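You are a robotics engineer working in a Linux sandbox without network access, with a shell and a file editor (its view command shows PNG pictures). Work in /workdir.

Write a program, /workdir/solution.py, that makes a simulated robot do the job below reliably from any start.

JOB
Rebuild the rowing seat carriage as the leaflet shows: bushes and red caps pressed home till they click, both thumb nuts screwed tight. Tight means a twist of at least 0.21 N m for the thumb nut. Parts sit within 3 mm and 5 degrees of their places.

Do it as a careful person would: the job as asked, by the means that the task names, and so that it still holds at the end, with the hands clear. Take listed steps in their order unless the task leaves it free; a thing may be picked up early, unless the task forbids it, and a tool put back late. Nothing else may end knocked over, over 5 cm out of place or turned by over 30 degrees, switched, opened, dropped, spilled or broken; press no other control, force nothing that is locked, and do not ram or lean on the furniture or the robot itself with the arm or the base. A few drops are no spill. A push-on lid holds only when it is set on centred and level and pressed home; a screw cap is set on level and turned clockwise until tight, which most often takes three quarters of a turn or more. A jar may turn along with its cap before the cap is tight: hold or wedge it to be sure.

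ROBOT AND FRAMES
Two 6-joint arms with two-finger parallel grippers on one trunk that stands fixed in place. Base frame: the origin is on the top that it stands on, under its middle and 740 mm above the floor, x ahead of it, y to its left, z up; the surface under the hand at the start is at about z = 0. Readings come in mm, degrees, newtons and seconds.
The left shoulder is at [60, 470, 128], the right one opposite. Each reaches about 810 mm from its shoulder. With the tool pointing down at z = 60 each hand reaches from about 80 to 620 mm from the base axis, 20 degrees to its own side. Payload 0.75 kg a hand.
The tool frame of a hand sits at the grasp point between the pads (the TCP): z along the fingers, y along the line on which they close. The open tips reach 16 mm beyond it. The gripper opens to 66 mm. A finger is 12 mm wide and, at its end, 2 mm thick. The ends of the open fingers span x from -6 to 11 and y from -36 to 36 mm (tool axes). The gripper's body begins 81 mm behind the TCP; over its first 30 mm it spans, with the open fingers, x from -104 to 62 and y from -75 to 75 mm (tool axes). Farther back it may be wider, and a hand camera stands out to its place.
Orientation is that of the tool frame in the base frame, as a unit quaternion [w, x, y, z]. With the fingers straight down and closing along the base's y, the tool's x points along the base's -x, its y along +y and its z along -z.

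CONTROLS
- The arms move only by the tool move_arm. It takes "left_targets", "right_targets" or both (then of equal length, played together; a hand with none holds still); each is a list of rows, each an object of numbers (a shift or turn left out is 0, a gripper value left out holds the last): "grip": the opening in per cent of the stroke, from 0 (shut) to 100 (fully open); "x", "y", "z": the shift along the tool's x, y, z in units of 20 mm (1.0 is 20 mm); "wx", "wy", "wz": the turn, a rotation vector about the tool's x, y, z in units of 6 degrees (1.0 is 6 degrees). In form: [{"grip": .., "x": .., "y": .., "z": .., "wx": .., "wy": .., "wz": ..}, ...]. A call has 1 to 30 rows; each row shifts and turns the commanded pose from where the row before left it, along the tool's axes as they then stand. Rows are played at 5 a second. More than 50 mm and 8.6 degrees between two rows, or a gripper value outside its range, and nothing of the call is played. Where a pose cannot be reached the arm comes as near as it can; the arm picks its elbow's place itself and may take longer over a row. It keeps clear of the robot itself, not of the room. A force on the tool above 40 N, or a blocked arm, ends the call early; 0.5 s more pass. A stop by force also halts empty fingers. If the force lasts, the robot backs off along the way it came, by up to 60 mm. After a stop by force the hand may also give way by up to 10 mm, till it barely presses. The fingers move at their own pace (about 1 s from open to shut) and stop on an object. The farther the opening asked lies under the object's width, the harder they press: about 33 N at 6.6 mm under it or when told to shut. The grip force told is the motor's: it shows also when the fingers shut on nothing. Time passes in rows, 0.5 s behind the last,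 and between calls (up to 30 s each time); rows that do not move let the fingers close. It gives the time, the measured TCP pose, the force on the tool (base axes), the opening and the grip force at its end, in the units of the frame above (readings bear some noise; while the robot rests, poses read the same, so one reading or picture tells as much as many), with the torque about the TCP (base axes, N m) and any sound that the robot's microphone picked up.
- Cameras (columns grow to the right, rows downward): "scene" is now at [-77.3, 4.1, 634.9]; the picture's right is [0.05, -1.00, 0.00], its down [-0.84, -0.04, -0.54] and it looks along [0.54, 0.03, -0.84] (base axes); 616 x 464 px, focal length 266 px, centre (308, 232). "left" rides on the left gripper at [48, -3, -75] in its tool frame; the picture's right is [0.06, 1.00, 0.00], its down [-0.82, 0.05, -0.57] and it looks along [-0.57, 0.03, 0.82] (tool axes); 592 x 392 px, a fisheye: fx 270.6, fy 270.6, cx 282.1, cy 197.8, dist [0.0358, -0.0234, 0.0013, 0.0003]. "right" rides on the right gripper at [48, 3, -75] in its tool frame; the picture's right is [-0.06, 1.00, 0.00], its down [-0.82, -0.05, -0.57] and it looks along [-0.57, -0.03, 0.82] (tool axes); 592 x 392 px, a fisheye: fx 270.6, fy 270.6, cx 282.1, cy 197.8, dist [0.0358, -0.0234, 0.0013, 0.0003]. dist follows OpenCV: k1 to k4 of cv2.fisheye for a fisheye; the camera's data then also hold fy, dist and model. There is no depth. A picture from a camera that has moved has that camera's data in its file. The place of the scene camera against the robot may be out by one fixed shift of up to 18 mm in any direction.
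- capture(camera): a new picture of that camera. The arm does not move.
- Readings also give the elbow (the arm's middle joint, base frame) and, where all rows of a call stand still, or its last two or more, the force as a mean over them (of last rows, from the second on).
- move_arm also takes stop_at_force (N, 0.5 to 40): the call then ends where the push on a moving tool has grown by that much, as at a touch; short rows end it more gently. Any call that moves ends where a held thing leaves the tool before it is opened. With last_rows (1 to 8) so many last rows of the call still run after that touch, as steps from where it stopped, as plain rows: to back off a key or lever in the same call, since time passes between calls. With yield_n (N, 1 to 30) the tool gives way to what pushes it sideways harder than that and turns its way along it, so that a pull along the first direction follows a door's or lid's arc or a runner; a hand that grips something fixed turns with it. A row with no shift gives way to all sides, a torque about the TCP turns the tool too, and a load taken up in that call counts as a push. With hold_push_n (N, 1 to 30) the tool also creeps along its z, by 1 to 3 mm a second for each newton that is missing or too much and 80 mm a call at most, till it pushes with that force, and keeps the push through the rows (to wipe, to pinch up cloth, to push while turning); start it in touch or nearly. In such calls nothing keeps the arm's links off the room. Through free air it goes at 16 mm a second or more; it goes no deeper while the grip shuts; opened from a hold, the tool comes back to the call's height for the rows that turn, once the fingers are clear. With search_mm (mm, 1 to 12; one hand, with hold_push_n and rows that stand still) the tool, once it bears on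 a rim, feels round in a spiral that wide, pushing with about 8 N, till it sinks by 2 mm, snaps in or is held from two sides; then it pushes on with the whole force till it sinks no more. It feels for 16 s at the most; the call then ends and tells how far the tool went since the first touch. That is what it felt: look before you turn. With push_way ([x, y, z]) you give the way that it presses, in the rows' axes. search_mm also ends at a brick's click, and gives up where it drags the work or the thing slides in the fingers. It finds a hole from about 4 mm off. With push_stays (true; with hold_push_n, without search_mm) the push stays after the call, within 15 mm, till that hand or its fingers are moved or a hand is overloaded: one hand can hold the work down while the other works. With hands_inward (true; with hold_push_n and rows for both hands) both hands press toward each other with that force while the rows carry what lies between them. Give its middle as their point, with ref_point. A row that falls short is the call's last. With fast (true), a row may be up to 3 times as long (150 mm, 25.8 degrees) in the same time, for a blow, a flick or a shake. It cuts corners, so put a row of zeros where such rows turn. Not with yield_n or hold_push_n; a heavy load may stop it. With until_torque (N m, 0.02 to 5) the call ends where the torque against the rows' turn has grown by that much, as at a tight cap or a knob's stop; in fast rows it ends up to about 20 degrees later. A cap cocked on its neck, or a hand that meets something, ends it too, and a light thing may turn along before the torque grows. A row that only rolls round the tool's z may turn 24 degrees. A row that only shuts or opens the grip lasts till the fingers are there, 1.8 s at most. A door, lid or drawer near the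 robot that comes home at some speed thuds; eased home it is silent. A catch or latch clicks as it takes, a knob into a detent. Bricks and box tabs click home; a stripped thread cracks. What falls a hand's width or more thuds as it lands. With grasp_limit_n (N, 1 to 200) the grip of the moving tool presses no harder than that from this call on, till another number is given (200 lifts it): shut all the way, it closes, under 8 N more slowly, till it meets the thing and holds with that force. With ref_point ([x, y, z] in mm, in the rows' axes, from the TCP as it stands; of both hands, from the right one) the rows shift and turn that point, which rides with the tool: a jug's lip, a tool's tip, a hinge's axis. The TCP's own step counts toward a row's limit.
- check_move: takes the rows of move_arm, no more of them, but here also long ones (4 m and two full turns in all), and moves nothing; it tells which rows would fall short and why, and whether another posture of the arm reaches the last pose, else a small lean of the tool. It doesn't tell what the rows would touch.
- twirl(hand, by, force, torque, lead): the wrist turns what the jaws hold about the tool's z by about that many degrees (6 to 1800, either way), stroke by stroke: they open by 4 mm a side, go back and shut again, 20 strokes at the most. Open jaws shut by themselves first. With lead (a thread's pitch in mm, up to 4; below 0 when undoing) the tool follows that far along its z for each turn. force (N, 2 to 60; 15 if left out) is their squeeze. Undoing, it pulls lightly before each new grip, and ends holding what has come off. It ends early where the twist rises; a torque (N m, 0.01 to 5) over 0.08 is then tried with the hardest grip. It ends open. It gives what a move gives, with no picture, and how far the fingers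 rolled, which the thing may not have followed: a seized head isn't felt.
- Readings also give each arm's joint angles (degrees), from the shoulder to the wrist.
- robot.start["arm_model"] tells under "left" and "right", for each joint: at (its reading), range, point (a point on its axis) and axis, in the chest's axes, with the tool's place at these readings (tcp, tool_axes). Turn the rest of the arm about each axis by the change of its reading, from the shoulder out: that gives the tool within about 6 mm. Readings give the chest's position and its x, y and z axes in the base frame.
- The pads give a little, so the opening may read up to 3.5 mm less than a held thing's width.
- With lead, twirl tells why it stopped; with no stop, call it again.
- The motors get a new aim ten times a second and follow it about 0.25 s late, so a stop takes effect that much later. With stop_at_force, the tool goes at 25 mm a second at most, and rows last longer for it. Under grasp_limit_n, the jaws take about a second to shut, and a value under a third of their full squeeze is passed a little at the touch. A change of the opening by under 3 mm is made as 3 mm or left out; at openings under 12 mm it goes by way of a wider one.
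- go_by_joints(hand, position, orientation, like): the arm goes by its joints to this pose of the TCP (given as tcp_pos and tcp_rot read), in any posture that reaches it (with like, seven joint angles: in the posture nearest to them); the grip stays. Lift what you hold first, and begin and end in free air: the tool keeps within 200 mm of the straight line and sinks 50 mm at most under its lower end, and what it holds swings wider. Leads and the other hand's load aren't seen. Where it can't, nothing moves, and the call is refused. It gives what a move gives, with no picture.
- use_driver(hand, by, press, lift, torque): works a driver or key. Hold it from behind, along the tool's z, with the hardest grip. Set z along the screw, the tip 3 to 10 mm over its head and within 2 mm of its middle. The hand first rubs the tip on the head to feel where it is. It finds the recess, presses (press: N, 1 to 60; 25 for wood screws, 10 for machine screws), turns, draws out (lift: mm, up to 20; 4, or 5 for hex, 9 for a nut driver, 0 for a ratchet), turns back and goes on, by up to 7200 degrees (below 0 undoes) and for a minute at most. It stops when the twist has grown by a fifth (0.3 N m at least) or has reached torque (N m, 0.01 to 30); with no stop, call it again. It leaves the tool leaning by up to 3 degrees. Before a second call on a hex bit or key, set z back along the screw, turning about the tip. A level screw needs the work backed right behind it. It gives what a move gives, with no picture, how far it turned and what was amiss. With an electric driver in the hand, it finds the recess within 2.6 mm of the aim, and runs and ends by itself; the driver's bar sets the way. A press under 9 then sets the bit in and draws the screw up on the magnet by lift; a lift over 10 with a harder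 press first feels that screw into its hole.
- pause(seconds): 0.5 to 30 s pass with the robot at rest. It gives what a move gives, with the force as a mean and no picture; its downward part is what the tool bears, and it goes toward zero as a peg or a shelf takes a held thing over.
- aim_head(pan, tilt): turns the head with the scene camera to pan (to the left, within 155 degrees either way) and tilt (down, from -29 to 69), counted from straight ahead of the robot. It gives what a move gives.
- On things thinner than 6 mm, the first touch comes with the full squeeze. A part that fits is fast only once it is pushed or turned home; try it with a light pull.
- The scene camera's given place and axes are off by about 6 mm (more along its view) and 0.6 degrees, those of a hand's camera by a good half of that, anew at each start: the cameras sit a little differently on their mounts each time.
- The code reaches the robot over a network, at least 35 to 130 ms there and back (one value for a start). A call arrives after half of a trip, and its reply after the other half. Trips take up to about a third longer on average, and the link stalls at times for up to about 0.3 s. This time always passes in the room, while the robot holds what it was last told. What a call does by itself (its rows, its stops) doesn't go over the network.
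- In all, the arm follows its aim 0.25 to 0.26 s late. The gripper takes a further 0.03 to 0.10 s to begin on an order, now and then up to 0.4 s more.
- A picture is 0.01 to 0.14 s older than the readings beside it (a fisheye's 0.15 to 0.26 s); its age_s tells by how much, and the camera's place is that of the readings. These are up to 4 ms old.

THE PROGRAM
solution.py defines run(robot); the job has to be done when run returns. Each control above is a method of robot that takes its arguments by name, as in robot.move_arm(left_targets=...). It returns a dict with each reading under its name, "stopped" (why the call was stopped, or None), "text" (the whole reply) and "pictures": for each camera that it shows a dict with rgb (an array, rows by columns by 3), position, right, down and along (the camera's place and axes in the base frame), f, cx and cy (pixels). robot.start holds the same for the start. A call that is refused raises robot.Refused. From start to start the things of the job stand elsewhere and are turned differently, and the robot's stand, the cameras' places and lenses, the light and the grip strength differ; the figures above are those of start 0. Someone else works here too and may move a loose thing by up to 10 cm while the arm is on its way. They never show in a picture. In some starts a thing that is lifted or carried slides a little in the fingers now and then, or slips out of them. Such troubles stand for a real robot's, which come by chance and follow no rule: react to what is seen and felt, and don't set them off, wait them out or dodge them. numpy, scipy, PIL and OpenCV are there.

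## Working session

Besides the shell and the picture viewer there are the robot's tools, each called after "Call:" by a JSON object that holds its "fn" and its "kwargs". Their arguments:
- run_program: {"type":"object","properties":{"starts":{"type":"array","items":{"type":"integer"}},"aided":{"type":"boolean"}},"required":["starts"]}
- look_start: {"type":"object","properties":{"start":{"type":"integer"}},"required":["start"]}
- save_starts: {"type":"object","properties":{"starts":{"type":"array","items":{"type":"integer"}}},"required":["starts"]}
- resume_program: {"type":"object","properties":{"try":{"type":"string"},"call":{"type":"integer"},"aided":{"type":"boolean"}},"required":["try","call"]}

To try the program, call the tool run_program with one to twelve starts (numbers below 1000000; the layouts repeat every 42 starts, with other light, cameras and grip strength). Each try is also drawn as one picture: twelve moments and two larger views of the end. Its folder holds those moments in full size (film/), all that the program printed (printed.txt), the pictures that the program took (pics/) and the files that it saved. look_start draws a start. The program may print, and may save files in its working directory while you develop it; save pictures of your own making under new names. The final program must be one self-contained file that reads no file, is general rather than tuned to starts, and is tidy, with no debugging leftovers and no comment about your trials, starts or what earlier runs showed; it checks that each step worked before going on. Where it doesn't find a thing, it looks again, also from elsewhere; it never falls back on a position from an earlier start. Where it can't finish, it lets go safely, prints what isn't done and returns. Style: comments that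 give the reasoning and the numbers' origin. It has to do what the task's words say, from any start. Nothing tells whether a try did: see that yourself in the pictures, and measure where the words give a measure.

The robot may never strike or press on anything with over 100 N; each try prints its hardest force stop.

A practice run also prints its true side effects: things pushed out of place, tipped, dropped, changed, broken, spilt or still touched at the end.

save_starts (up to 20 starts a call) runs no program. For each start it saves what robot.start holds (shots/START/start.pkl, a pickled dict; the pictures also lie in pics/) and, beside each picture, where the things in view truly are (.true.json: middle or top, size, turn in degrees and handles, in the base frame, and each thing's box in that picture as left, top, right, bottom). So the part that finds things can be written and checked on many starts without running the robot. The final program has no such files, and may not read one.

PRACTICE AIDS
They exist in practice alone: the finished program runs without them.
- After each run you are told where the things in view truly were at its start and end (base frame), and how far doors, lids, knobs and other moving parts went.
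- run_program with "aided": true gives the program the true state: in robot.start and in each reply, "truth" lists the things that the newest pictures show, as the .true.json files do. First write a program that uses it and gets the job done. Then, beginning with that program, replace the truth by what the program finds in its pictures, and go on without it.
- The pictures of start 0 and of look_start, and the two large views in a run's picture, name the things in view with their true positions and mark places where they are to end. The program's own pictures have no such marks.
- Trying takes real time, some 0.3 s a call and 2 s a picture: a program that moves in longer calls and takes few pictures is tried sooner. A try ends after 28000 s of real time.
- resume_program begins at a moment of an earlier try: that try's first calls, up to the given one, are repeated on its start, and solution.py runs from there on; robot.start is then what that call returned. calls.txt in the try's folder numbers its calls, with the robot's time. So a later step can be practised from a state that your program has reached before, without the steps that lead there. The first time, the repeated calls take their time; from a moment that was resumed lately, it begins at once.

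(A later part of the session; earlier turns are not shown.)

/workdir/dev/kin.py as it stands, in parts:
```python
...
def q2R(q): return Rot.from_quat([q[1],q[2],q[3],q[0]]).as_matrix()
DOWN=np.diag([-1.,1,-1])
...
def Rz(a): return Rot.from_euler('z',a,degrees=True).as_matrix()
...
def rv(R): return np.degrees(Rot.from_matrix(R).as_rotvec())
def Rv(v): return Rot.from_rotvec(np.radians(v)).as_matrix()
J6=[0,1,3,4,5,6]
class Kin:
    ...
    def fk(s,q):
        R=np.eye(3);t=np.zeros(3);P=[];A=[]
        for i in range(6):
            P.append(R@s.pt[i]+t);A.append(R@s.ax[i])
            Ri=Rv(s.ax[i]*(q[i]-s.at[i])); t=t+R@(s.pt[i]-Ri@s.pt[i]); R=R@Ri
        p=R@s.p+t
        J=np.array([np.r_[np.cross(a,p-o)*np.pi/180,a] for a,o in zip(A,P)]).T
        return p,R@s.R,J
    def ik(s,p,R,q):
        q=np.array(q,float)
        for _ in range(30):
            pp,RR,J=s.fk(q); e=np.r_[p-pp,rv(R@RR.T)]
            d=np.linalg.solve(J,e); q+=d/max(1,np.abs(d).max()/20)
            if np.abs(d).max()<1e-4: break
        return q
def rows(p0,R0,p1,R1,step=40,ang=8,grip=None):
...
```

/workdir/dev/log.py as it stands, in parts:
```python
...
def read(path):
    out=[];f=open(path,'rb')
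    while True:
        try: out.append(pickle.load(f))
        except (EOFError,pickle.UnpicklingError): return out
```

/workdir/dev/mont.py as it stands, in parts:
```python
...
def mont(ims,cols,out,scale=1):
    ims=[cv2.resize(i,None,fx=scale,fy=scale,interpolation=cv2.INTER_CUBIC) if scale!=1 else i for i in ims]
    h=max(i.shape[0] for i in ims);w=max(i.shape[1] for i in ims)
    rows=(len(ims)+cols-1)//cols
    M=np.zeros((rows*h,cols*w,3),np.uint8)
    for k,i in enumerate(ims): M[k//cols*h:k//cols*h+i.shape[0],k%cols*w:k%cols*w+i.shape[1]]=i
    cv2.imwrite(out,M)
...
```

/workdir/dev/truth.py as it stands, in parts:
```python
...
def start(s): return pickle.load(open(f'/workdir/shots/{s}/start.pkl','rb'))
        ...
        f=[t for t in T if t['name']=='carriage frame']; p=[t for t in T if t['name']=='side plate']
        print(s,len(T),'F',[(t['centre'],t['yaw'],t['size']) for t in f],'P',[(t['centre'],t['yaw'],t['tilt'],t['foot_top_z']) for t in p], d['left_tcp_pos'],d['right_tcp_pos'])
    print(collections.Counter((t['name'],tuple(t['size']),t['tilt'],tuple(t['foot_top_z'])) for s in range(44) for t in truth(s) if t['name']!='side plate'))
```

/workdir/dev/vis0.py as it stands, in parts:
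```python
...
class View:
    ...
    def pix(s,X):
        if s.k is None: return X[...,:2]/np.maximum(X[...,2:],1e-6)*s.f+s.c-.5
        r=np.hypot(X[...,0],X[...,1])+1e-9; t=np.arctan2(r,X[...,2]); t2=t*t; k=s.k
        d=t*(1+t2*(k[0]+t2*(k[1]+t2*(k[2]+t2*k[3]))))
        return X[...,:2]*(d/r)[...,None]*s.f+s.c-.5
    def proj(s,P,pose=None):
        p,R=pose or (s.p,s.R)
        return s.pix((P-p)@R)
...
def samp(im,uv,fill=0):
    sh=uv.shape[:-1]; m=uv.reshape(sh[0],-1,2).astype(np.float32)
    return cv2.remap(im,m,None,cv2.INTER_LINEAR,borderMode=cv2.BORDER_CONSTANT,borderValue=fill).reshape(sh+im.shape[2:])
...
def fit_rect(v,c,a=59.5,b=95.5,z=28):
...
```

```bash
cd /workdir; cat >> dev/vis0.py <<'E'
def circ(c,r,n=40):
    a=np.linspace(0,2*np.pi,n); return np.array(c,float)+np.c_[r*np.cos(a),r*np.sin(a),0*a]
def overlay(v,curves,box,S=6,gam=.7,pts=None):
    x0,y0,x1,y1=map(int,box); x0=max(x0,0);y0=max(y0,0)
    im=(255*(v.rgb[y0:y1,x0:x1,::-1]/255.)**gam).astype(np.uint8); im=cv2.resize(im,None,fx=S,fy=S,interpolation=cv2.INTER_CUBIC)
    for c in curves:
        u=c if c.shape[-1]==2 else v.proj(c)
        cv2.polylines(im,[(((u-[x0,y0]+.5)*S-.5)*16).astype(np.int32)],False,(0,255,0),1,cv2.LINE_AA,4)
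    if pts is not None:
        for u in pts: cv2.circle(im,tuple((((u-[x0,y0]+.5)*S-.5)*16).astype(int)),24,(0,0,255),-1,cv2.LINE_AA,4)
    return im[::-1,::-1].copy()
def line(a,b,n=20): return np.linspace(np.array(a,float),np.array(b,float),n)
def box(a,b,z): return np.vstack([line([a,b,z],[a,-b,z]),line([a,-b,z],[-a,-b,z]),line([-a,-b,z],[-a,b,z]),line([-a,b,z],[a,b,z])])
E
cat > dev/t4.py <<'E'
import sys,pickle; sys.path.insert(0,'dev')
from vis0 import *; from log import read; from mont import mont
W=pickle.load(open('tmp/W.pkl','rb'))
cs=[]
for y in(-1,1):
    cs+=[circ([13.5,70*y,z],r) for z,r in((28,6),(90,6),(104.5,3))]+[circ([-36.5,36*y,z],r) for z,r in((28,4),(104.5,3))]
cs+=[box(59.5+13,95.5+13,27),box(59.5+13,95.5+13,0)]
v=W[7]; a=overlay(v,cs,[130,70,430,270],4)
v=W[4]; b=overlay(v,cs,[180,20,380,270],3)
L=read('runs/009_start0/log.pkl'); v=View(L[72][2]['pictures']['right']); c=np.array([317,-80,0]); pose,e,*_=fit_rect(v,c); v.p,v.R=pose[0]-c,pose[1]; print(e)
ims=[]
for p in([13.5,-70,95],[-36.5,-36,98],[-36.5,36,98]):
    u=v.proj(np.array(p)); ims.append(overlay(v,cs,[u[0]-20,u[1]-22,u[0]+20,u[1]+22],10))
mont(ims,3,'tmp/c.png'); mont([a,b],2,'tmp/a.png'); mont([cv2.imread('tmp/a.png')[:,:1800],cv2.imread('tmp/c.png')],1,'tmp/a.png'); cv2.imwrite('tmp/a.png',cv2.imread('tmp/a.png')[:1240])
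E
python3 dev/t4.py
```

```text
0.05927188989089587
```

View /workdir/tmp/a.png

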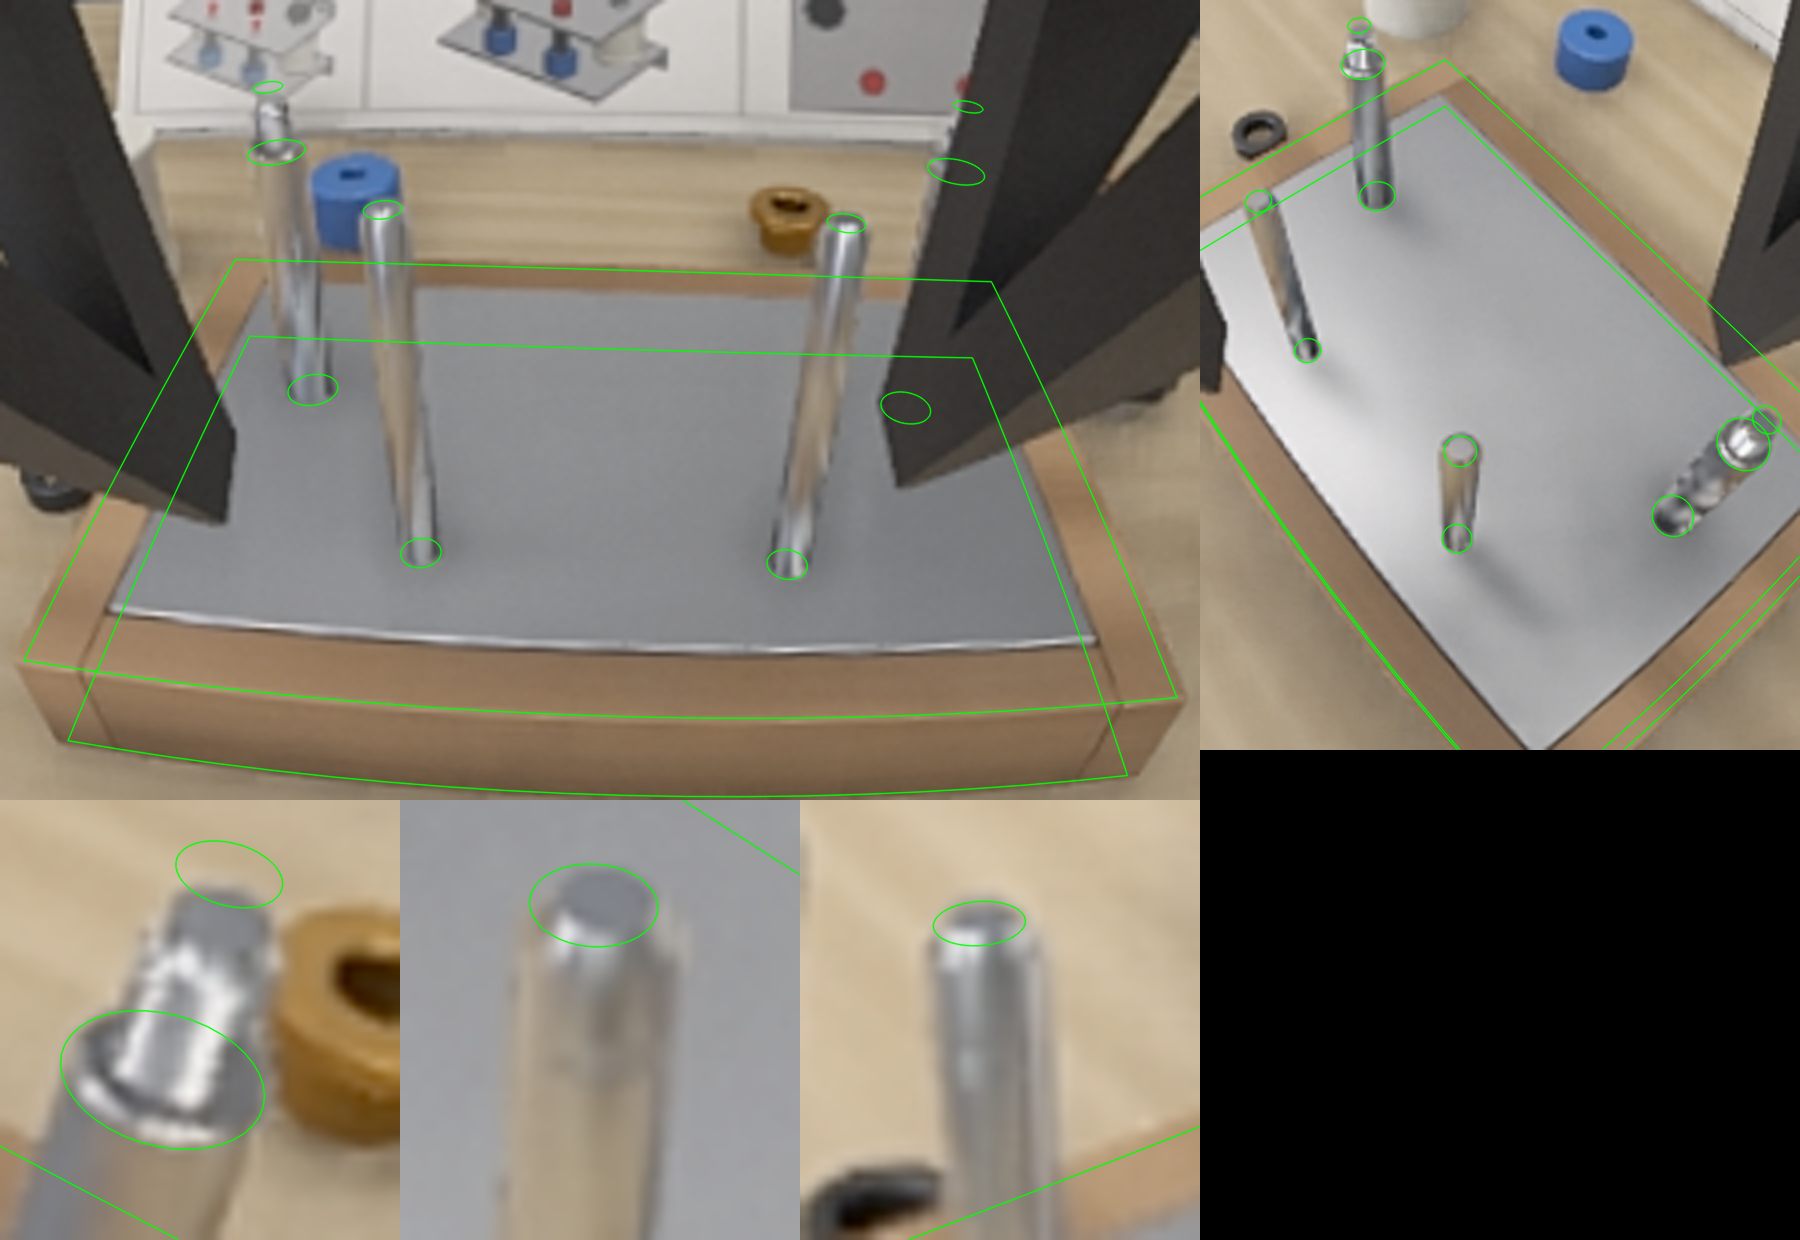

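```bash
cd /workdir
cat > dev/t5.py <<'E'
import sys,pickle; sys.path.insert(0,'dev')
from vis0 import *; from log import read; from mont import mont
L=read('runs/009_start0/log.pkl')
ims=[]
for i,w in((4,65.9),(10,30.1)):
    v=View(L[i][2]['pictures']['right']); m=L[i-2][2]; tp=np.array(m['right_tcp_pos']); tR=q2R(m['right_tcp_rot'])
    im=(255*(v.rgb[:,:,::-1]/255.)**.5).astype(np.uint8)[120:392,0:592]; im=cv2.resize(im,None,fx=3,fy=3,interpolation=cv2.INTER_CUBIC)
    for x in range(0,592,20): cv2.putText(im,str(x),(x*3-10,10),0,.35,(0,0,255)); 
    for y in range(120,392,20): cv2.putText(im,str(y),(0,(y-120)*3+4),0,.35,(0,0,255))
    for x in range(0,592,20):
        for y in range(120,392,20): cv2.circle(im,(x*3+1,(y-120)*3+1),1,(0,0,255),-1)
    ims.append(im)
    for s in(-1,1): print(v.proj(tp+np.array([[6,s*w/2,16],[-6,s*w/2,16],[0,s*w/2,0]])@tR.T).round(1).tolist())
mont(ims,1,'tmp/a.png')
E
python3 dev/t5.py
```

```text
[[193.1, 154.4], [199.6, 181.0], [184.5, 190.5]]
[[366.6, 145.1], [363.7, 172.7], [377.2, 181.0]]
[[239.4, 150.5], [243.6, 178.1], [235.5, 187.5]]
[[320.9, 146.2], [320.4, 174.3], [326.5, 183.0]]
```

View /workdir/tmp/a.png

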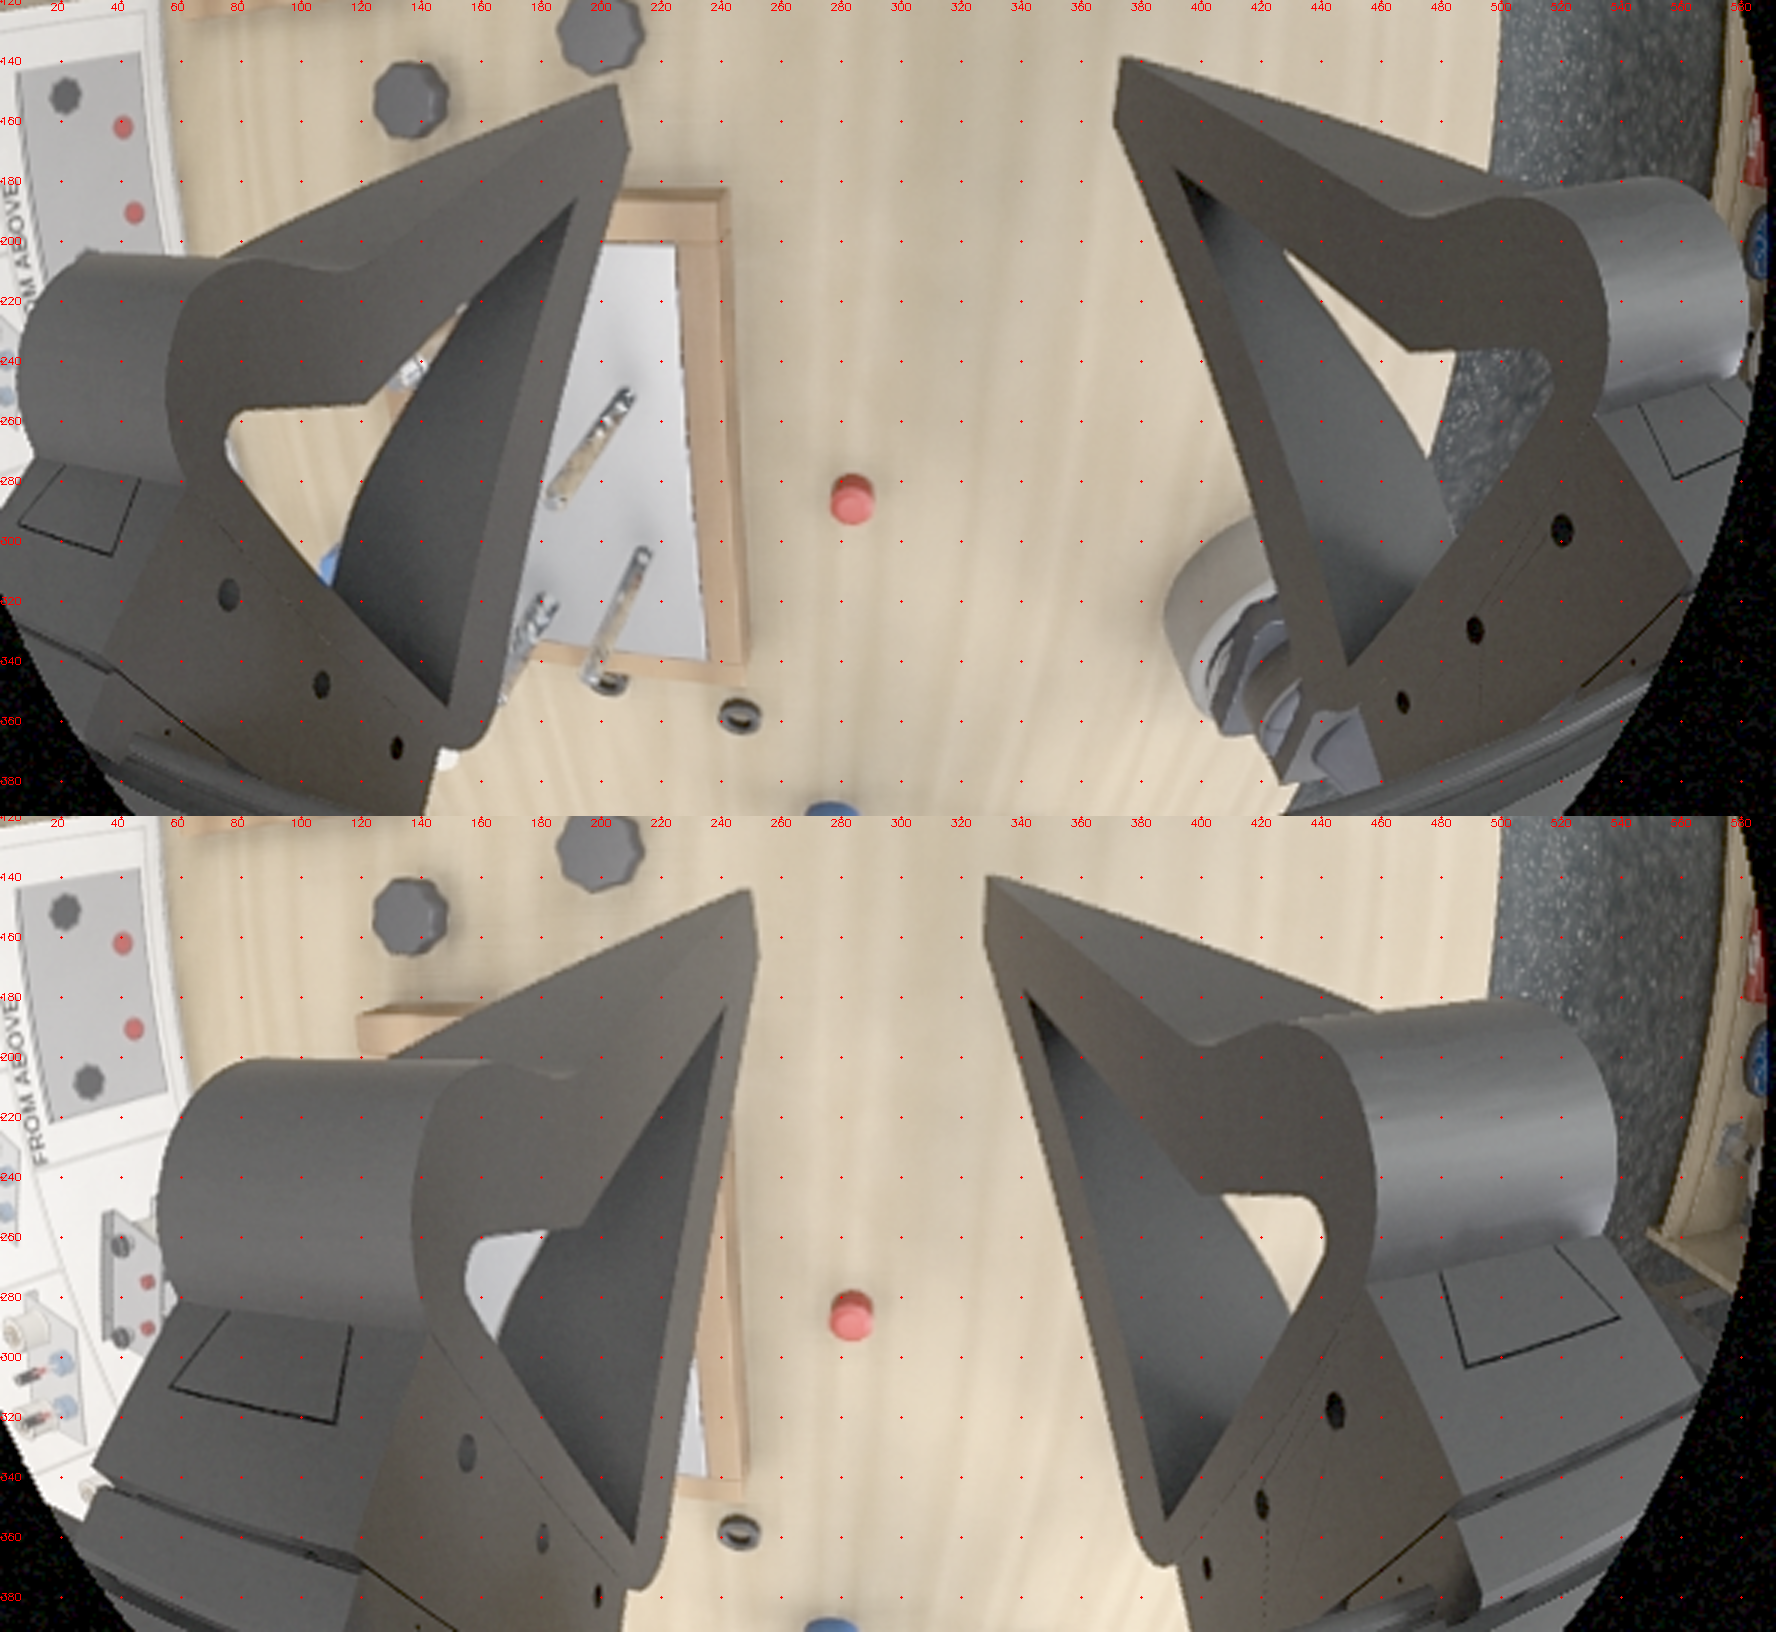

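```bash
cd /workdir; cat > dev/t6.py <<'E'
import sys,pickle; sys.path.insert(0,'dev')
from vis0 import *; from log import read; from mont import mont; from truth import start
from scipy.optimize import least_squares
np.set_printoptions(precision=2,suppress=True,linewidth=200)
D=[]
for s in range(44):
    st=start(s)
    for h in('left','right'):
        v=View(st['pictures'][h]); tp=np.array(st[h+'_tcp_pos']); tR=q2R(st[h+'_tcp_rot'])
        D.append([s,h,v,st[h+'_width'],(v.p-tp)@tR,tR.T@v.R])
nom={}
for h in('left','right'):
    P=np.array([d[4] for d in D if d[1]==h]); Rm=Rot.from_matrix([d[5] for d in D if d[1]==h]).mean().as_matrix()
    print(h,P.mean(0),P.std(0),np.array([rv(Rm.T@d[5]) for d in D if d[1]==h]).std(0),Rm.T.round(4).tolist())
    print(np.array([np.r_[d[2].f,d[2].c] for d in D if d[1]==h]).std(0))
    nom[h]=(P.mean(0),Rm)
L=read('runs/009_start0/log.pkl')
for i in(3,4,6,7,9,10,12,13):
    h=L[i][1]['camera']; m=[L[j][2] for j in range(i) if L[j][0]=='move_arm'][-1]
    D.append([0,h,View(L[i][2]['pictures'][h]),m[h+'_width']])
# hand-picked corners, right camera
v=D[-1][2]; obs={'A':[(65.9,-1,205,147.5),(65.9,1,374,138.5),(30.1,-1,249.3,143.7),(30.1,1,328.5,139.5)],'B':[(65.9,-1,209.3,169),(65.9,1,370.7,161),(30.1,-1,252.7,166.3),(30.1,1,327.3,162.7)],
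'C':[(65.9,-1,149,355),(65.9,1,449.3,341.5),(30.1,-1,210.7,361.3),(30.1,1,388.5,353.7)],'K':[(65.9,-1,122.3,254),(65.9,1,469.3,236.3),(30.1,-1,193.3,256.3),(30.1,1,399.3,245.3)]}
def f(x):
    r=[]
    for j,k in enumerate(obs):
        for w,s,a,b in obs[k]:
            p=x[1+3*j:4+3*j]; r+=list(v.proj(np.array([p[0],s*(w/2+p[1]),p[2]]),(nom['right'][0]+[0,x[0],0],nom['right'][1]))-[a,b])
    return r
o=least_squares(f,[0,6,0,16,-6,0,16,-20,0,-50,15,0,-35]); print(o.x,np.std(o.fun))
pickle.dump((D,nom),open('tmp/D.pkl','wb'))
E
python3 dev/t6.py
```

```text
left [ 48.09  -2.89 -74.75] [0.58 0.65 0.27] [0.06 0.06 0.05] [[0.0605, 0.9982, 0.0002], [-0.8167, 0.0496, -0.5749], [-0.5739, 0.0346, 0.8182]]
[0. 0. 0. 0.]
right [ 47.89   2.81 -74.5 ] [0.72 0.72 0.41] [0.06 0.05 0.06] [[-0.0597, 0.9982, -0.0002], [-0.8168, -0.0489, -0.5748], [-0.5738, -0.0342, 0.8183]]
[0. 0. 0. 0.]
[ -3.35   7.     0.08  20.48  -2.58  -0.23  19.88 -18.66   7.33 -50.2    8.96   6.   -38.09] 0.43783493550590535
```

```bash
cd /workdir; cat > dev/t7.py <<'E'
import sys,pickle; sys.path.insert(0,'dev')
from vis0 import *; from mont import mont
from scipy.optimize import least_squares
np.set_printoptions(precision=2,suppress=True,linewidth=200)
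D,nom=pickle.load(open('tmp/D.pkl','rb'))
for h,s in(('left',-1),('right',1)): nom[h]=(np.array([48,2.9*s,-74.7]),nom[h][1])
# model: A(x,dy,z) tip corner inner; B(x,dy); C(x,dy at z=-50); Ao dy; Dd (x,dy at z=-25)
def model(m,w):
    A=np.array([m[0],m[1],m[2]]);B=np.array([m[3],m[4],m[2]]);C=np.array([m[5],m[6],-50]);Ao=np.array([m[0],m[7],m[2]]);E=np.array([m[8],m[9],-25])
    P=[];T=[]
    for s in(-1,1):
        for a,b,n,lo,hi in((A,B,5,.2,.8),(B,C,16,.04,.95),(Ao,E,14,.05,.85)):
            q=a+np.linspace(lo,hi,n)[:,None]*(b-a); t=np.tile((b-a)/np.linalg.norm(b-a),(n,1))
            q[:,1]=s*(q[:,1]+w/2); t[:,1]*=s; P.append(q); T.append(t*s*(1 if a is Ao else -1))
    return np.vstack(P),np.vstack(T)
m=np.array([5,0,16,-5,0,-21,7,1,14,18.])
keys=sorted({(d[0],d[1]) for d in D}); X={k:np.zeros(6) for k in keys}
pose=lambda h,x:(nom[h][0]+x[:3],Rv(x[3:])@nom[h][1])
def normals(v,P,T,ps):
    u=v.proj(P,ps); t=v.proj(P+T*.3,ps)-u; n=np.c_[t[:,1],-t[:,0]]; return u,n/np.linalg.norm(n,axis=1)[:,None]
for d in D: d[2].L=np.log(cv2.GaussianBlur(d[2].lum,(0,0),.6)+25)
P,T=model(m,66); u,n=normals(D[1][2],P,T,pose('right',np.zeros(6))); print(u[[0,10,25]],n[[0,10,25]])
m=np.array([7,0,18,-2.6,-.2,-21,7.3,1,16,16.])
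# start from hand-picked lines in the start-0 right picture
v=[d for d in D if d[:2]==[0,'right']][1][2]
X[0,'right']=np.array([0,-3.35,0,0,0,0.])
def fline(p):
    r=[]
    for w,s,a,b in((65.9,-1,100,196),(65.9,1,480,173),(30.1,-1,150,190),(30.1,1,440,176)):
        q=line([7,s*(w/2+1),20],[p[0],s*(w/2+p[1]),-25],400); r.append(np.linalg.norm(v.proj(q,pose('right',X[0,'right']))-[a,b],axis=1).min())
    return r
o=least_squares(fline,[14,14]); print(o.x,o.fun); m=np.array([7,0,20,-2.6,-.2,-23,7.3,1,*o.x])
sgn=None
def measure(d,rng):
    v=d[2];P,T=model(m,d[3]);u,n=normals(v,P,T,pose(d[1],X[d[0],d[1]])); n=-n
    ss=np.arange(-rng-1,rng+1.01,.5); F=samp(v.lum,u[:,None]+ss[None,:,None]*n[:,None])
    G=(F[:,4:]-F[:,:-4]); Gs=G/(F[:,:-4]+30); j=Gs[:,1:-1].argmax(1)+1; I=np.arange(len(P))
    for _ in range(2): j=np.clip(j+(G[I,np.minimum(j+1,G.shape[1]-1)]>G[I,j])-1*(G[I,j-1]>G[I,j]),1,G.shape[1]-2)
    g0,g1,g2=G[I,j-1],G[I,j],G[I,j+1]
    off=ss[j+2]+.5*np.clip(.5*(g0-g2)/np.minimum(g0-2*g1+g2,-1e-6),-.5,.5)
    return u+off[:,None]*n,n,g1>20
def resid(d,M,m,x): return ((d[2].proj(model(m,d[3])[0],pose(d[1],x))-M[0])*M[1]).sum(1)*M[2]
for k in keys:
    d=[d for d in D if (d[0],d[1])==k][0]; v=d[2]; P,T=model(m,d[3]); best=(-9,)
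    u,n=normals(v,P,T,pose(k[1],np.zeros(6)))
    G=np.stack(np.meshgrid(*[np.arange(-9,9.1,1)]*3),-1).reshape(-1,3); U=v.pix((P[None]-nom[k[1]][0]-G[:,None])@nom[k[1]][1])
    sc=np.clip(samp(v.L,U-2*n)-samp(v.L,U+2*n),-.5,.7).mean(1); X[k]=np.r_[G[sc.argmax()],0,0,0]
sig=np.array([2.5,2.5,2.5,.3,.3,.3])
for rng in(4,3,2,2,2,2,2):
    Ms=[measure(d,rng) for d in D]
    N=10+6*len(keys); H=np.zeros((N,N)); g=np.zeros(N); rs=[]
    for d,M in zip(D,Ms):
        k=(d[0],d[1]); x=X[k]; r=resid(d,M,m,x); z=np.r_[m,x]
        J=np.array([(resid(d,M,(z+e)[:10],(z+e)[10:])-r)/.01 for e in np.eye(16)*.01]).T
        W=1/(1+(r/(rng*.25))**2)/.4**2; idx=np.r_[np.arange(10),10+6*keys.index(k)+np.arange(6)]
        H[np.ix_(idx,idx)]+=J.T@(J*W[:,None]); g[idx]+=J.T@(W*r); rs.append(np.median(abs(r[M[2]])))
    pr=np.r_[np.full(10,1e-3),np.tile(1/sig**2,len(keys))]; z=np.r_[np.zeros(10),np.concatenate([X[k] for k in keys])]
    dz=-np.linalg.solve(H+np.diag(pr),g+pr*z); m=m+dz[:10]
    for i,k in enumerate(keys): X[k]=X[k]+dz[10+6*i:16+6*i]
    print(m,np.mean(rs),np.max(rs))
for h in('left','right'):
    A=np.array([X[k] for k in keys if k[1]==h]); print(h,A.mean(0),A.std(0))
for s in(0,2,3,6): print(s,X[s,'right'],X[s,'left'])
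pickle.dump(X,open('tmp/X.pkl','wb'))
E
time python3 dev/t7.py
```

```text
[[196.1  162.19]
 [182.36 227.41]
 [168.26 168.13]] [[ 0.97 -0.23]
 [ 0.94  0.34]
 [-0.4  -0.92]]
[12.28 32.19] [1.87 0.76 0.69 1.67]
[ 12.38  -2.16  14.67   3.61  -2.17 -15.32   4.97  -0.12  17.82  23.9 ] 1.4577893740607617 3.719438441097724
[14.61 -3.9   9.19  6.   -3.83 -9.04  1.56 -2.04 20.44 14.15] 1.1992694171931373 2.750000000000006
[15.17 -4.43  7.18  6.5  -4.29 -8.22  1.01 -3.25 20.89 11.48] nan nan
[16.   -5.13  5.09  7.58 -5.   -7.15  0.43 -4.37 21.65  8.3 ] nan nan
[16.43 -5.73  3.45  8.51 -5.6  -6.13 -0.13 -4.47 22.28  6.13] nan nan
[17.37 -6.53  1.01  9.69 -6.4  -3.51 -1.66 -5.56 23.01  3.05] nan nan
[17.53 -6.54  0.88  9.63 -6.37 -2.57 -2.19 -6.22 23.77  0.57] nan nan
left [-0.1  -2.99 -0.04  0.06  0.    0.03] [3.65 4.68 2.23 0.14 0.09 0.08]
right [ 0.1   0.67  0.04  0.01 -0.   -0.02] [4.69 5.48 3.47 0.13 0.1  0.14]
0 [-2.2   6.87 -7.17  0.04 -0.08  0.22] [-2.98  7.29  4.82 -0.43  0.13 -0.06]
2 [-2.22  4.72 -2.02 -0.24 -0.05 -0.04] [-1.4  -6.18  1.8   0.03 -0.18  0.09]
3 [-2.66  5.26 -0.53 -0.03 -0.1  -0.07] [-4.26 -6.53  2.88  0.29 -0.15  0.09]
6 [ 3.26 -8.57 -0.22  0.09  0.06  0.15] [ 1.88 -4.24 -0.09  0.02  0.01  0.07]
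numpy/_core/fromnumeric.py:3860: RuntimeWarning: Mean of empty slice.
  return _methods._mean(a, axis=axis, dtype=dtype,
numpy/_core/_methods.py:144: RuntimeWarning: invalid value encountered in scalar divide
  ret = ret.dtype.type(ret / rcount)

real	0m9.296s
user	0m9.178s
sys	0m0.714s
```

```bash
cd /workdir; sed -i 's/; n=-n$//; s/samp(v.L,U-2\*n)-samp(v.L,U+2\*n)/samp(v.L,U+2*n)-samp(v.L,U-2*n)/' dev/t7.py; python3 dev/t7.py 2>&1 | tail -14
```

```text
[12.28 32.19] [1.87 0.76 0.69 1.67]
[  7.27  -0.26  16.33  -1.7   -0.29 -28.01   7.93   3.69  16.21  19.77] 1.0632247288891488 1.7684427052736291
[  7.61  -0.12  16.45  -1.92  -0.16 -26.08   6.58   2.54  16.1   19.94] 0.2723104823865766 0.510078820399942
[  7.67  -0.11  16.45  -1.95  -0.14 -26.14   6.6    2.36  16.08  19.97] 0.09760313721684105 0.26142010092735435
[  7.68  -0.1   16.45  -1.94  -0.14 -26.15   6.6    2.34  16.07  19.98] 0.0847005380201155 0.18353326618671506
[  7.69  -0.1   16.44  -1.94  -0.14 -26.16   6.61   2.33  16.07  19.99] 0.08535847310364932 0.17937751114368522
[  7.69  -0.1   16.45  -1.94  -0.14 -26.16   6.61   2.33  16.08  19.97] 0.08491382161931425 0.174525432288635
[  7.69  -0.1   16.44  -1.94  -0.14 -26.16   6.61   2.32  16.07  19.98] 0.08543927746359303 0.17273835837841922
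left [ 0.73 -0.52 -0.38 -0.18  0.01 -0.07] [2.81 1.91 3.23 0.21 0.2  0.21]
right [-0.73  0.12  0.38  0.08 -0.01  0.12] [2.64 2.25 3.68 0.17 0.19 0.19]
0 [ 0.44 -3.19 -4.59 -0.02  0.31  0.09] [ 3.13 -0.58 -4.95  0.2  -0.25  0.22]
2 [-4.08 -1.05  5.21  0.12  0.26  0.03] [ 0.39 -1.4   4.94  0.2   0.4  -0.3 ]
3 [-0.49 -3.16  5.47  0.43  0.02  0.15] [ 1.6  -0.99  0.   -0.08 -0.37 -0.13]
6 [ 2.32  3.36 -4.25  0.26  0.33  0.16] [ 0.97 -2.69 -2.49 -0.1   0.09  0.12]
```

```bash
cd /workdir
cat > solution.py <<'E'
import sys,time; sys.path.insert(0,'/workdir/dev')
from kin import *
import pickle
def run(robot):
    r=robot.start; rng=np.random.default_rng(int(r['left_tcp_pos'][0]*10)); H=('left','right')
    K={h:Kin(r,h) for h in H}; C={}; Q={}; out=[]
    for h,s in zip(H,(1,-1)):
        C[h]=[np.array([280,s*250,220.]),DOWN]
        r=robot.go_by_joints(hand=h,position=list(C[h][0]),orientation=[0,0,1,0]); Q[h]=K[h].ik(*C[h],K[h].at); print(r['time_s'])
    for i in range(60):
        a={};paths={}
        for h,s in zip(H,(1,-1)):
            p,R=C[h]
            if i%6==0:
                while True:
                    p1=np.array([rng.uniform(170,360),s*rng.uniform(130 if s>0 else -30,420),rng.uniform(190,220)])
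                    if 220<np.hypot(p1[0]-60,p1[1]-s*470)<510: break
                if s>0: p1[1]=max(p1[1],230)
                R1=Rz(-s*rng.uniform(0,60))@DOWN
            else:
                d=(12,4,25,2,8)[i%6-1]; p1=p+rng.normal(size=3)*d*.6; p1[2]=max(p1[2],165); R1=R
            n=int(max(np.linalg.norm(p1-p)/28,np.linalg.norm(rv(p1*0+R.T@R1))/5,1)+.99); rr=[]; path=[]
            for k in range(1,n+1):
                t=k/n; t=t*t*(3-2*t); pk=p+t*(p1-p); Rk=R@Rv(t*rv(R.T@R1)); rr+=rows(*C[h],pk,Rk,step=49,ang=8.5); C[h]=[pk,Rk]
                Q[h]=K[h].ik(pk,Rk,Q[h]); path.append(Q[h])
            a[h+'_targets']=rr; paths[h]=path
        n=max(map(len,a.values()))
        for v in a.values(): v+=[{}]*(n+1-len(v))
        r=robot.move_arm(**a)
        if r['stopped']: print(i,r['stopped'])
        for h in H:
            q=K[h].ik(np.array(r[h+'_tcp_pos']),q2R(r[h+'_tcp_rot']),Q[h])
            out.append(dict(h=h,i=i,path=paths[h],q=q,qr=np.array(r[h+'_joint angles'])[J6],J=K[h].fk(q)[2],F=r[h+'_force'],T=r[h+'_torque']))
    pickle.dump(out,open('fr.pkl','wb'))
E
```

```text
(no output)
```

Call:
{"fn": "run_program", "kwargs": {"starts": [0,2,3,6], "aided": true}}

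```text
start 0: the program ran to its end; ended at 78 s after 62 calls; force stops 0; side effects: none; picture: runs/010_start0/film.png
truly, at the start (base frame, mm): side plate middle [385.0, -385.0, 26.0], turned -174.0 degrees; spacer ring middle [251.0, 77.0, 4.0], turned 8.0 degrees; seat roller middle [418.0, 88.0, 25.0], turned 82.0 degrees; guide roller middle [205.0, 165.0, 11.0], turned 173.0 degrees; spacer sleeve middle [91.0, 181.0, 20.0], turned -4.0 degrees; spacer ring middle [318.0, 59.0, 4.0], turned -110.0 degrees; seat roller middle [512.0, 197.0, 25.0], turned -59.0 degrees; guide roller middle [454.0, 9.0, 11.0], turned 9.0 degrees; spacer sleeve middle [212.0, 361.0, 20.0], turned 169.0 degrees; bronze bush middle [452.0, -138.0, 8.0], turned -17.0 degrees; thumb nut middle [285.0, -249.0, 13.0], turned -8.0 degrees; push cap middle [196.0, -63.0, 8.0], turned 121.0 degrees; bronze bush middle [441.0, 278.0, 8.0], turned -39.0 degrees; thumb nut middle [366.0, -227.0, 13.0], turned -76.0 degrees; push cap middle [169.0, -313.0, 8.0], turned -83.0 degrees; carriage frame middle [317.0, -80.0, 55.0], turned -90.0 degrees
truly, at the end (base frame, mm): side plate middle [385.0, -385.0, 26.0], turned -174.0 degrees; spacer ring middle [251.0, 77.0, 4.0], turned 8.0 degrees; seat roller middle [418.0, 88.0, 25.0], turned 82.0 degrees; guide roller middle [205.0, 165.0, 11.0], turned 173.0 degrees; spacer sleeve middle [91.0, 181.0, 20.0], turned -4.0 degrees; spacer ring middle [318.0, 59.0, 4.0], turned -110.0 degrees; seat roller middle [512.0, 197.0, 25.0], turned -59.0 degrees; guide roller middle [454.0, 9.0, 11.0], turned 9.0 degrees; spacer sleeve middle [212.0, 361.0, 20.0], turned 169.0 degrees; bronze bush middle [452.0, -138.0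, 8.0], turned -17.0 degrees; thumb nut middle [285.0, -249.0, 13.0], turned -8.0 degrees; push cap middle [196.0, -63.0, 8.0], turned 121.0 degrees; bronze bush middle [441.0, 278.0, 8.0], turned -39.0 degrees; thumb nut middle [366.0, -227.0, 13.0], turned -76.0 degrees; push cap middle [169.0, -313.0, 8.0], turned -83.0 degrees; carriage frame middle [317.0, -80.0, 55.0], turned -90.0 degrees
1.6
3.0

start 2: the program ran to its end; ended at 80 s after 62 calls; force stops 0; side effects: none; picture: runs/010_start2/film.png
truly, at the start (base frame, mm): side plate middle [403.0, -436.0, 20.0], turned 19.0 degrees; spacer ring middle [48.0, 90.0, 4.0], turned -20.0 degrees; seat roller middle [456.0, 271.0, 25.0], turned -154.0 degrees; guide roller middle [246.0, 99.0, 11.0], turned 29.0 degrees; spacer sleeve middle [114.0, -101.0, 20.0], turned -122.0 degrees; spacer ring middle [250.0, 167.0, 4.0], turned -73.0 degrees; seat roller middle [389.0, 4.0, 25.0], turned -166.0 degrees; guide roller middle [223.0, 270.0, 11.0], turned -46.0 degrees; spacer sleeve middle [304.0, 254.0, 20.0], turned -16.0 degrees; bronze bush middle [417.0, 108.0, 8.0], turned -172.0 degrees; thumb nut middle [235.0, -434.0, 13.0], turned -80.0 degrees; push cap middle [102.0, -167.0, 8.0], turned -69.0 degrees; bronze bush middle [410.0, -138.0, 8.0], turned 123.0 degrees; thumb nut middle [137.0, -237.0, 13.0], turned -156.0 degrees; push cap middle [444.0, -201.0, 8.0], turned 30.0 degrees; carriage frame middle [267.0, -80.0, 55.0], turned -90.0 degrees
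truly, at the end (base frame, mm): side plate middle [403.0, -436.0, 20.0], turned 19.0 degrees; spacer ring middle [48.0, 90.0, 4.0], turned -20.0 degrees; seat roller middle [456.0, 271.0, 25.0], turned -154.0 degrees; guide roller middle [246.0, 99.0, 11.0], turned 29.0 degrees; spacer sleeve middle [114.0, -101.0, 20.0], turned -122.0 degrees; spacer ring middle [250.0, 167.0, 4.0], turned -73.0 degrees; seat roller middle [389.0, 4.0, 25.0], turned -166.0 degrees; guide roller middle [223.0, 270.0, 11.0], turned -46.0 degrees; spacer sleeve middle [304.0, 254.0, 20.0], turned -16.0 degrees; bronze bush middle [417.0, 108.0, 8.0], turned -172.0 degrees; thumb nut middle [235.0, -434.0, 13.0], turned -80.0 degrees; push cap middle [102.0, -167.0, 8.0], turned -69.0 degrees; bronze bush middle [410.0, -138.0, 8.0], turned 123.0 degrees; thumb nut middle [137.0, -237.0, 13.0], turned -156.0 degrees; push cap middle [444.0, -201.0, 8.0], turned 30.0 degrees; blue plate middle [355.0, 380.0, 53.0], turned 91.0 degrees
1.9
3.2

start 3: the program ran to its end; ended at 77 s after 62 calls; force stops 0; side effects: none; picture: runs/010_start3/film.png
truly, at the start (base frame, mm): side plate middle [430.0, -360.0, 25.0], turned 103.0 degrees; spacer ring middle [332.0, 90.0, 4.0], turned 57.0 degrees; seat roller middle [393.0, 114.0, 25.0], turned -64.0 degrees; guide roller middle [191.0, 200.0, 11.0], turned -174.0 degrees; spacer sleeve middle [335.0, 186.0, 20.0], turned 0.0 degrees; spacer ring middle [153.0, -43.0, 4.0], turned 11.0 degrees; seat roller middle [273.0, 318.0, 25.0], turned 44.0 degrees; guide roller middle [248.0, 249.0, 11.0], turned -97.0 degrees; spacer sleeve middle [382.0, 207.0, 20.0], turned -113.0 degrees; bronze bush middle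 [486.0, -87.0, 8.0], turned 4.0 degrees; thumb nut middle [221.0, -464.0, 13.0], turned 75.0 degrees; push cap middle [296.0, -442.0, 8.0], turned -35.0 degrees; bronze bush middle [442.0, -37.0, 8.0], turned 76.0 degrees; thumb nut middle [175.0, -215.0, 13.0], turned -71.0 degrees; push cap middle [428.0, -158.0, 8.0], turned -80.0 degrees; carriage frame middle [317.0, -80.0, 55.0], turned -90.0 degrees
truly, at the end (base frame, mm): side plate middle [430.0, -360.0, 25.0], turned 103.0 degrees; spacer ring middle [332.0, 90.0, 4.0], turned 57.0 degrees; seat roller middle [393.0, 114.0, 25.0], turned -64.0 degrees; guide roller middle [191.0, 200.0, 11.0], turned -174.0 degrees; spacer sleeve middle [335.0, 186.0, 20.0], turned 0.0 degrees; spacer ring middle [153.0, -43.0, 4.0], turned 11.0 degrees; seat roller middle [273.0, 318.0, 25.0], turned 44.0 degrees; guide roller middle [248.0, 249.0, 11.0], turned -97.0 degrees; spacer sleeve middle [382.0, 207.0, 20.0], turned -113.0 degrees; bronze bush middle [486.0, -87.0, 8.0], turned 4.0 degrees; thumb nut middle [221.0, -464.0, 13.0], turned 75.0 degrees; push cap middle [296.0, -442.0, 8.0], turned -35.0 degrees; bronze bush middle [442.0, -37.0, 8.0], turned 76.0 degrees; thumb nut middle [175.0, -215.0, 13.0], turned -71.0 degrees; push cap middle [428.0, -158.0, 8.0], turned -80.0 degrees; carriage frame middle [317.0, -80.0, 55.0], turned -90.0 degrees
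1.6
3.0

start 6: the program ran to its end; ended at 77 s after 62 calls; force stops 0; side effects: none; picture: runs/010_start6/film.png
truly, at the start (base frame, mm): side plate middle [243.0, -410.0, 11.0], turned -38.0 degrees; spacer ring middle [340.0, 131.0, 4.0], turned -140.0 degrees; seat roller middle [471.0, 89.0, 25.0], turned -143.0 degrees; guide roller middle [183.0, 69.0, 11.0], turned 130.0 degrees; spacer sleeve middle [224.0, 163.0, 20.0], turned -54.0 degrees; spacer ring middle [281.0, 259.0, 4.0], turned 120.0 degrees; seat roller middle [449.0, -33.0, 25.0], turned -159.0 degrees; guide roller middle [331.0, 316.0, 11.0], turned 77.0 degrees; spacer sleeve middle [176.0, 170.0, 20.0], turned 140.0 degrees; bronze bush middle [574.0, 252.0, 8.0], turned -6.0 degrees; thumb nut middle [313.0, 74.0, 13.0], turned 48.0 degrees; push cap middle [238.0, -222.0, 8.0], turned 76.0 degrees; bronze bush middle [480.0, 199.0, 8.0], turned -168.0 degrees; thumb nut middle [145.0, -110.0, 13.0], turned -117.0 degrees; push cap middle [427.0, -167.0, 8.0], turned 46.0 degrees; carriage frame middle [317.0, -80.0, 55.0], turned -90.0 degrees
truly, at the end (base frame, mm): side plate middle [243.0, -410.0, 11.0], turned -38.0 degrees; spacer ring middle [340.0, 131.0, 4.0], turned -140.0 degrees; seat roller middle [471.0, 89.0, 25.0], turned -143.0 degrees; guide roller middle [183.0, 69.0, 11.0], turned 130.0 degrees; spacer sleeve middle [224.0, 163.0, 20.0], turned -54.0 degrees; spacer ring middle [281.0, 259.0, 4.0], turned 120.0 degrees; seat roller middle [449.0, -33.0, 25.0], turned -159.0 degrees; guide roller middle [331.0, 316.0, 11.0], turned 77.0 degrees; spacer sleeve middle [176.0, 170.0, 20.0], turned 140.0 degrees; bronze bush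 middle [574.0, 252.0, 8.0], turned -6.0 degrees; thumb nut middle [313.0, 74.0, 13.0], turned 48.0 degrees; push cap middle [238.0, -222.0, 8.0], turned 76.0 degrees; bronze bush middle [480.0, 199.0, 8.0], turned -168.0 degrees; thumb nut middle [145.0, -110.0, 13.0], turned -117.0 degrees; push cap middle [427.0, -167.0, 8.0], turned 46.0 degrees; blue plate middle [405.0, 380.0, 53.0], turned 90.0 degrees
1.4
2.8
```

```bash
cd /workdir; cat > dev/t8.py <<'E'
import pickle,numpy as np,cv2
np.set_printoptions(precision=2,suppress=True,linewidth=200)
im=np.full((1000,1800,3),255,np.uint8)
for si,s in enumerate((0,2,3,6)):
    O=pickle.load(open(f'runs/010_start{s}/fr.pkl','rb'))
    for hi,h in enumerate(('left','right')):
        o=[x for x in O if x['h']==h]; q=np.array([x['q'] for x in o]); qc=np.array([x['path'][-1] for x in o]); qr=np.array([x['qr'] for x in o])
        lev=np.array([-x['J'][2] for x in o]); off=(q-qc)[1:]; dq=np.diff(q,axis=0); lev=lev[1:]
        txt=''
        for j in range(6):
            m=abs(dq[:,j])>.6; sg=np.sign(dq[m,j]); A=np.c_[np.ones(m.sum()),-sg]
            if j in(1,2): A=np.c_[lev[m,j]/8,-sg,-sg*(lev[m,j]-lev[m,j].mean())/8,np.ones(m.sum())]
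            x=np.linalg.lstsq(A,off[m,j],rcond=None)[0]; txt+=' %s %.2f|'%(x,np.std(off[m,j]-A@x))
            if si<2:
                for a,b in zip(dq[:,j],off[:,j]): cv2.circle(im,(int(150+300*j+np.arcsinh(a*4)*25),int(125+250*(si*2+hi)-b*60+(60 if j in(1,2) else 0))),2,(0,0,200),-1)
                cv2.line(im,(150+300*j,0),(150+300*j,1000),(200,200,200)); y=125+250*(si*2+hi)+(60 if j in(1,2) else 0); cv2.line(im,(300*j+20,y),(300*j+280,y),(200,200,200))
        print(s,h[0],txt, (q-qr).std(0))
cv2.imwrite('tmp/a.png',im)
E
python3 dev/t8.py
```

```text
0 l  [0.02 0.33] 0.17| [0.44 0.43 1.2  0.31] 0.18| [12.89  0.48 26.58 -7.57] 0.29| [0. 0.] nan| [-0.02  0.1 ] 0.23| [0.03 0.33] 0.24| [0.04 0.05 0.05 0.05 0.06 0.08]
0 r  [-0.06  0.32] 0.19| [ 1.39  0.42  0.86 -0.28] 0.15| [-1.2   0.5   5.39  1.38] 0.22| [0. 0.] nan| [-0.01  0.14] 0.21| [0.02 0.34] 0.24| [0.04 0.04 0.04 0.05 0.05 0.07]
2 l  [0.07 0.27] 0.15| [ 3.66  0.78  2.88 -1.44] 0.14| [-37.08   0.34  41.42  24.52] 0.25| [0. 0.] nan| [-0.12  0.07] 0.17| [0.08 0.29] 0.19| [0.05 0.04 0.05 0.05 0.06 0.07]
2 r  [0.04 0.18] 0.18| [ 1.46  0.51  0.86 -0.16] 0.16| [-17.13   0.55  -3.32  11.51] 0.17| [0. 0.] nan| [-0.08  0.06] 0.18| [-0.01  0.25] 0.21| [0.05 0.04 0.05 0.05 0.06 0.05]
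3 l  [-0.03  0.21] 0.11| [ 1.74  0.45  0.91 -0.59] 0.19| [10.23  0.41 11.52 -5.93] 0.13| [0. 0.] nan| [-0.02  0.07] 0.16| [-0.06  0.29] 0.16| [0.04 0.05 0.05 0.05 0.06 0.06]
3 r  [0.06 0.33] 0.10| [-0.18  0.24  2.3   1.2 ] 0.11| [ 8.66  0.43  8.64 -4.94] 0.21| [0. 0.] nan| [0.01 0.  ] 0.20| [0.07 0.23] 0.21| [0.05 0.05 0.05 0.05 0.06 0.07]
6 l  [0.19 0.32] 0.14| [ 0.58  0.36 -0.74  0.11] 0.09| [ 3.74  0.45  4.08 -1.84] 0.09| [0. 0.] nan| [0.05 0.06] 0.12| [0.12 0.32] 0.18| [0.05 0.04 0.05 0.04 0.06 0.06]
6 r  [0.04 0.27] 0.11| [ 1.29  0.62  1.07 -0.17] 0.10| [-0.34  0.5   6.96  0.78] 0.20| [0. 0.] nan| [0.03 0.17] 0.17| [0.   0.37] 0.15| [0.04 0.05 0.07 0.05 0.07 0.06]
numpy/_core/_methods.py:222: RuntimeWarning: Degrees of freedom <= 0 for slice
  ret = _var(a, axis=axis, dtype=dtype, out=out, ddof=ddof,
numpy/_core/_methods.py:180: RuntimeWarning: invalid value encountered in divide
  arrmean = um.true_divide(arrmean, div, out=arrmean,
numpy/_core/_methods.py:214: RuntimeWarning: invalid value encountered in scalar divide
  ret = ret.dtype.type(ret / rcount)
```

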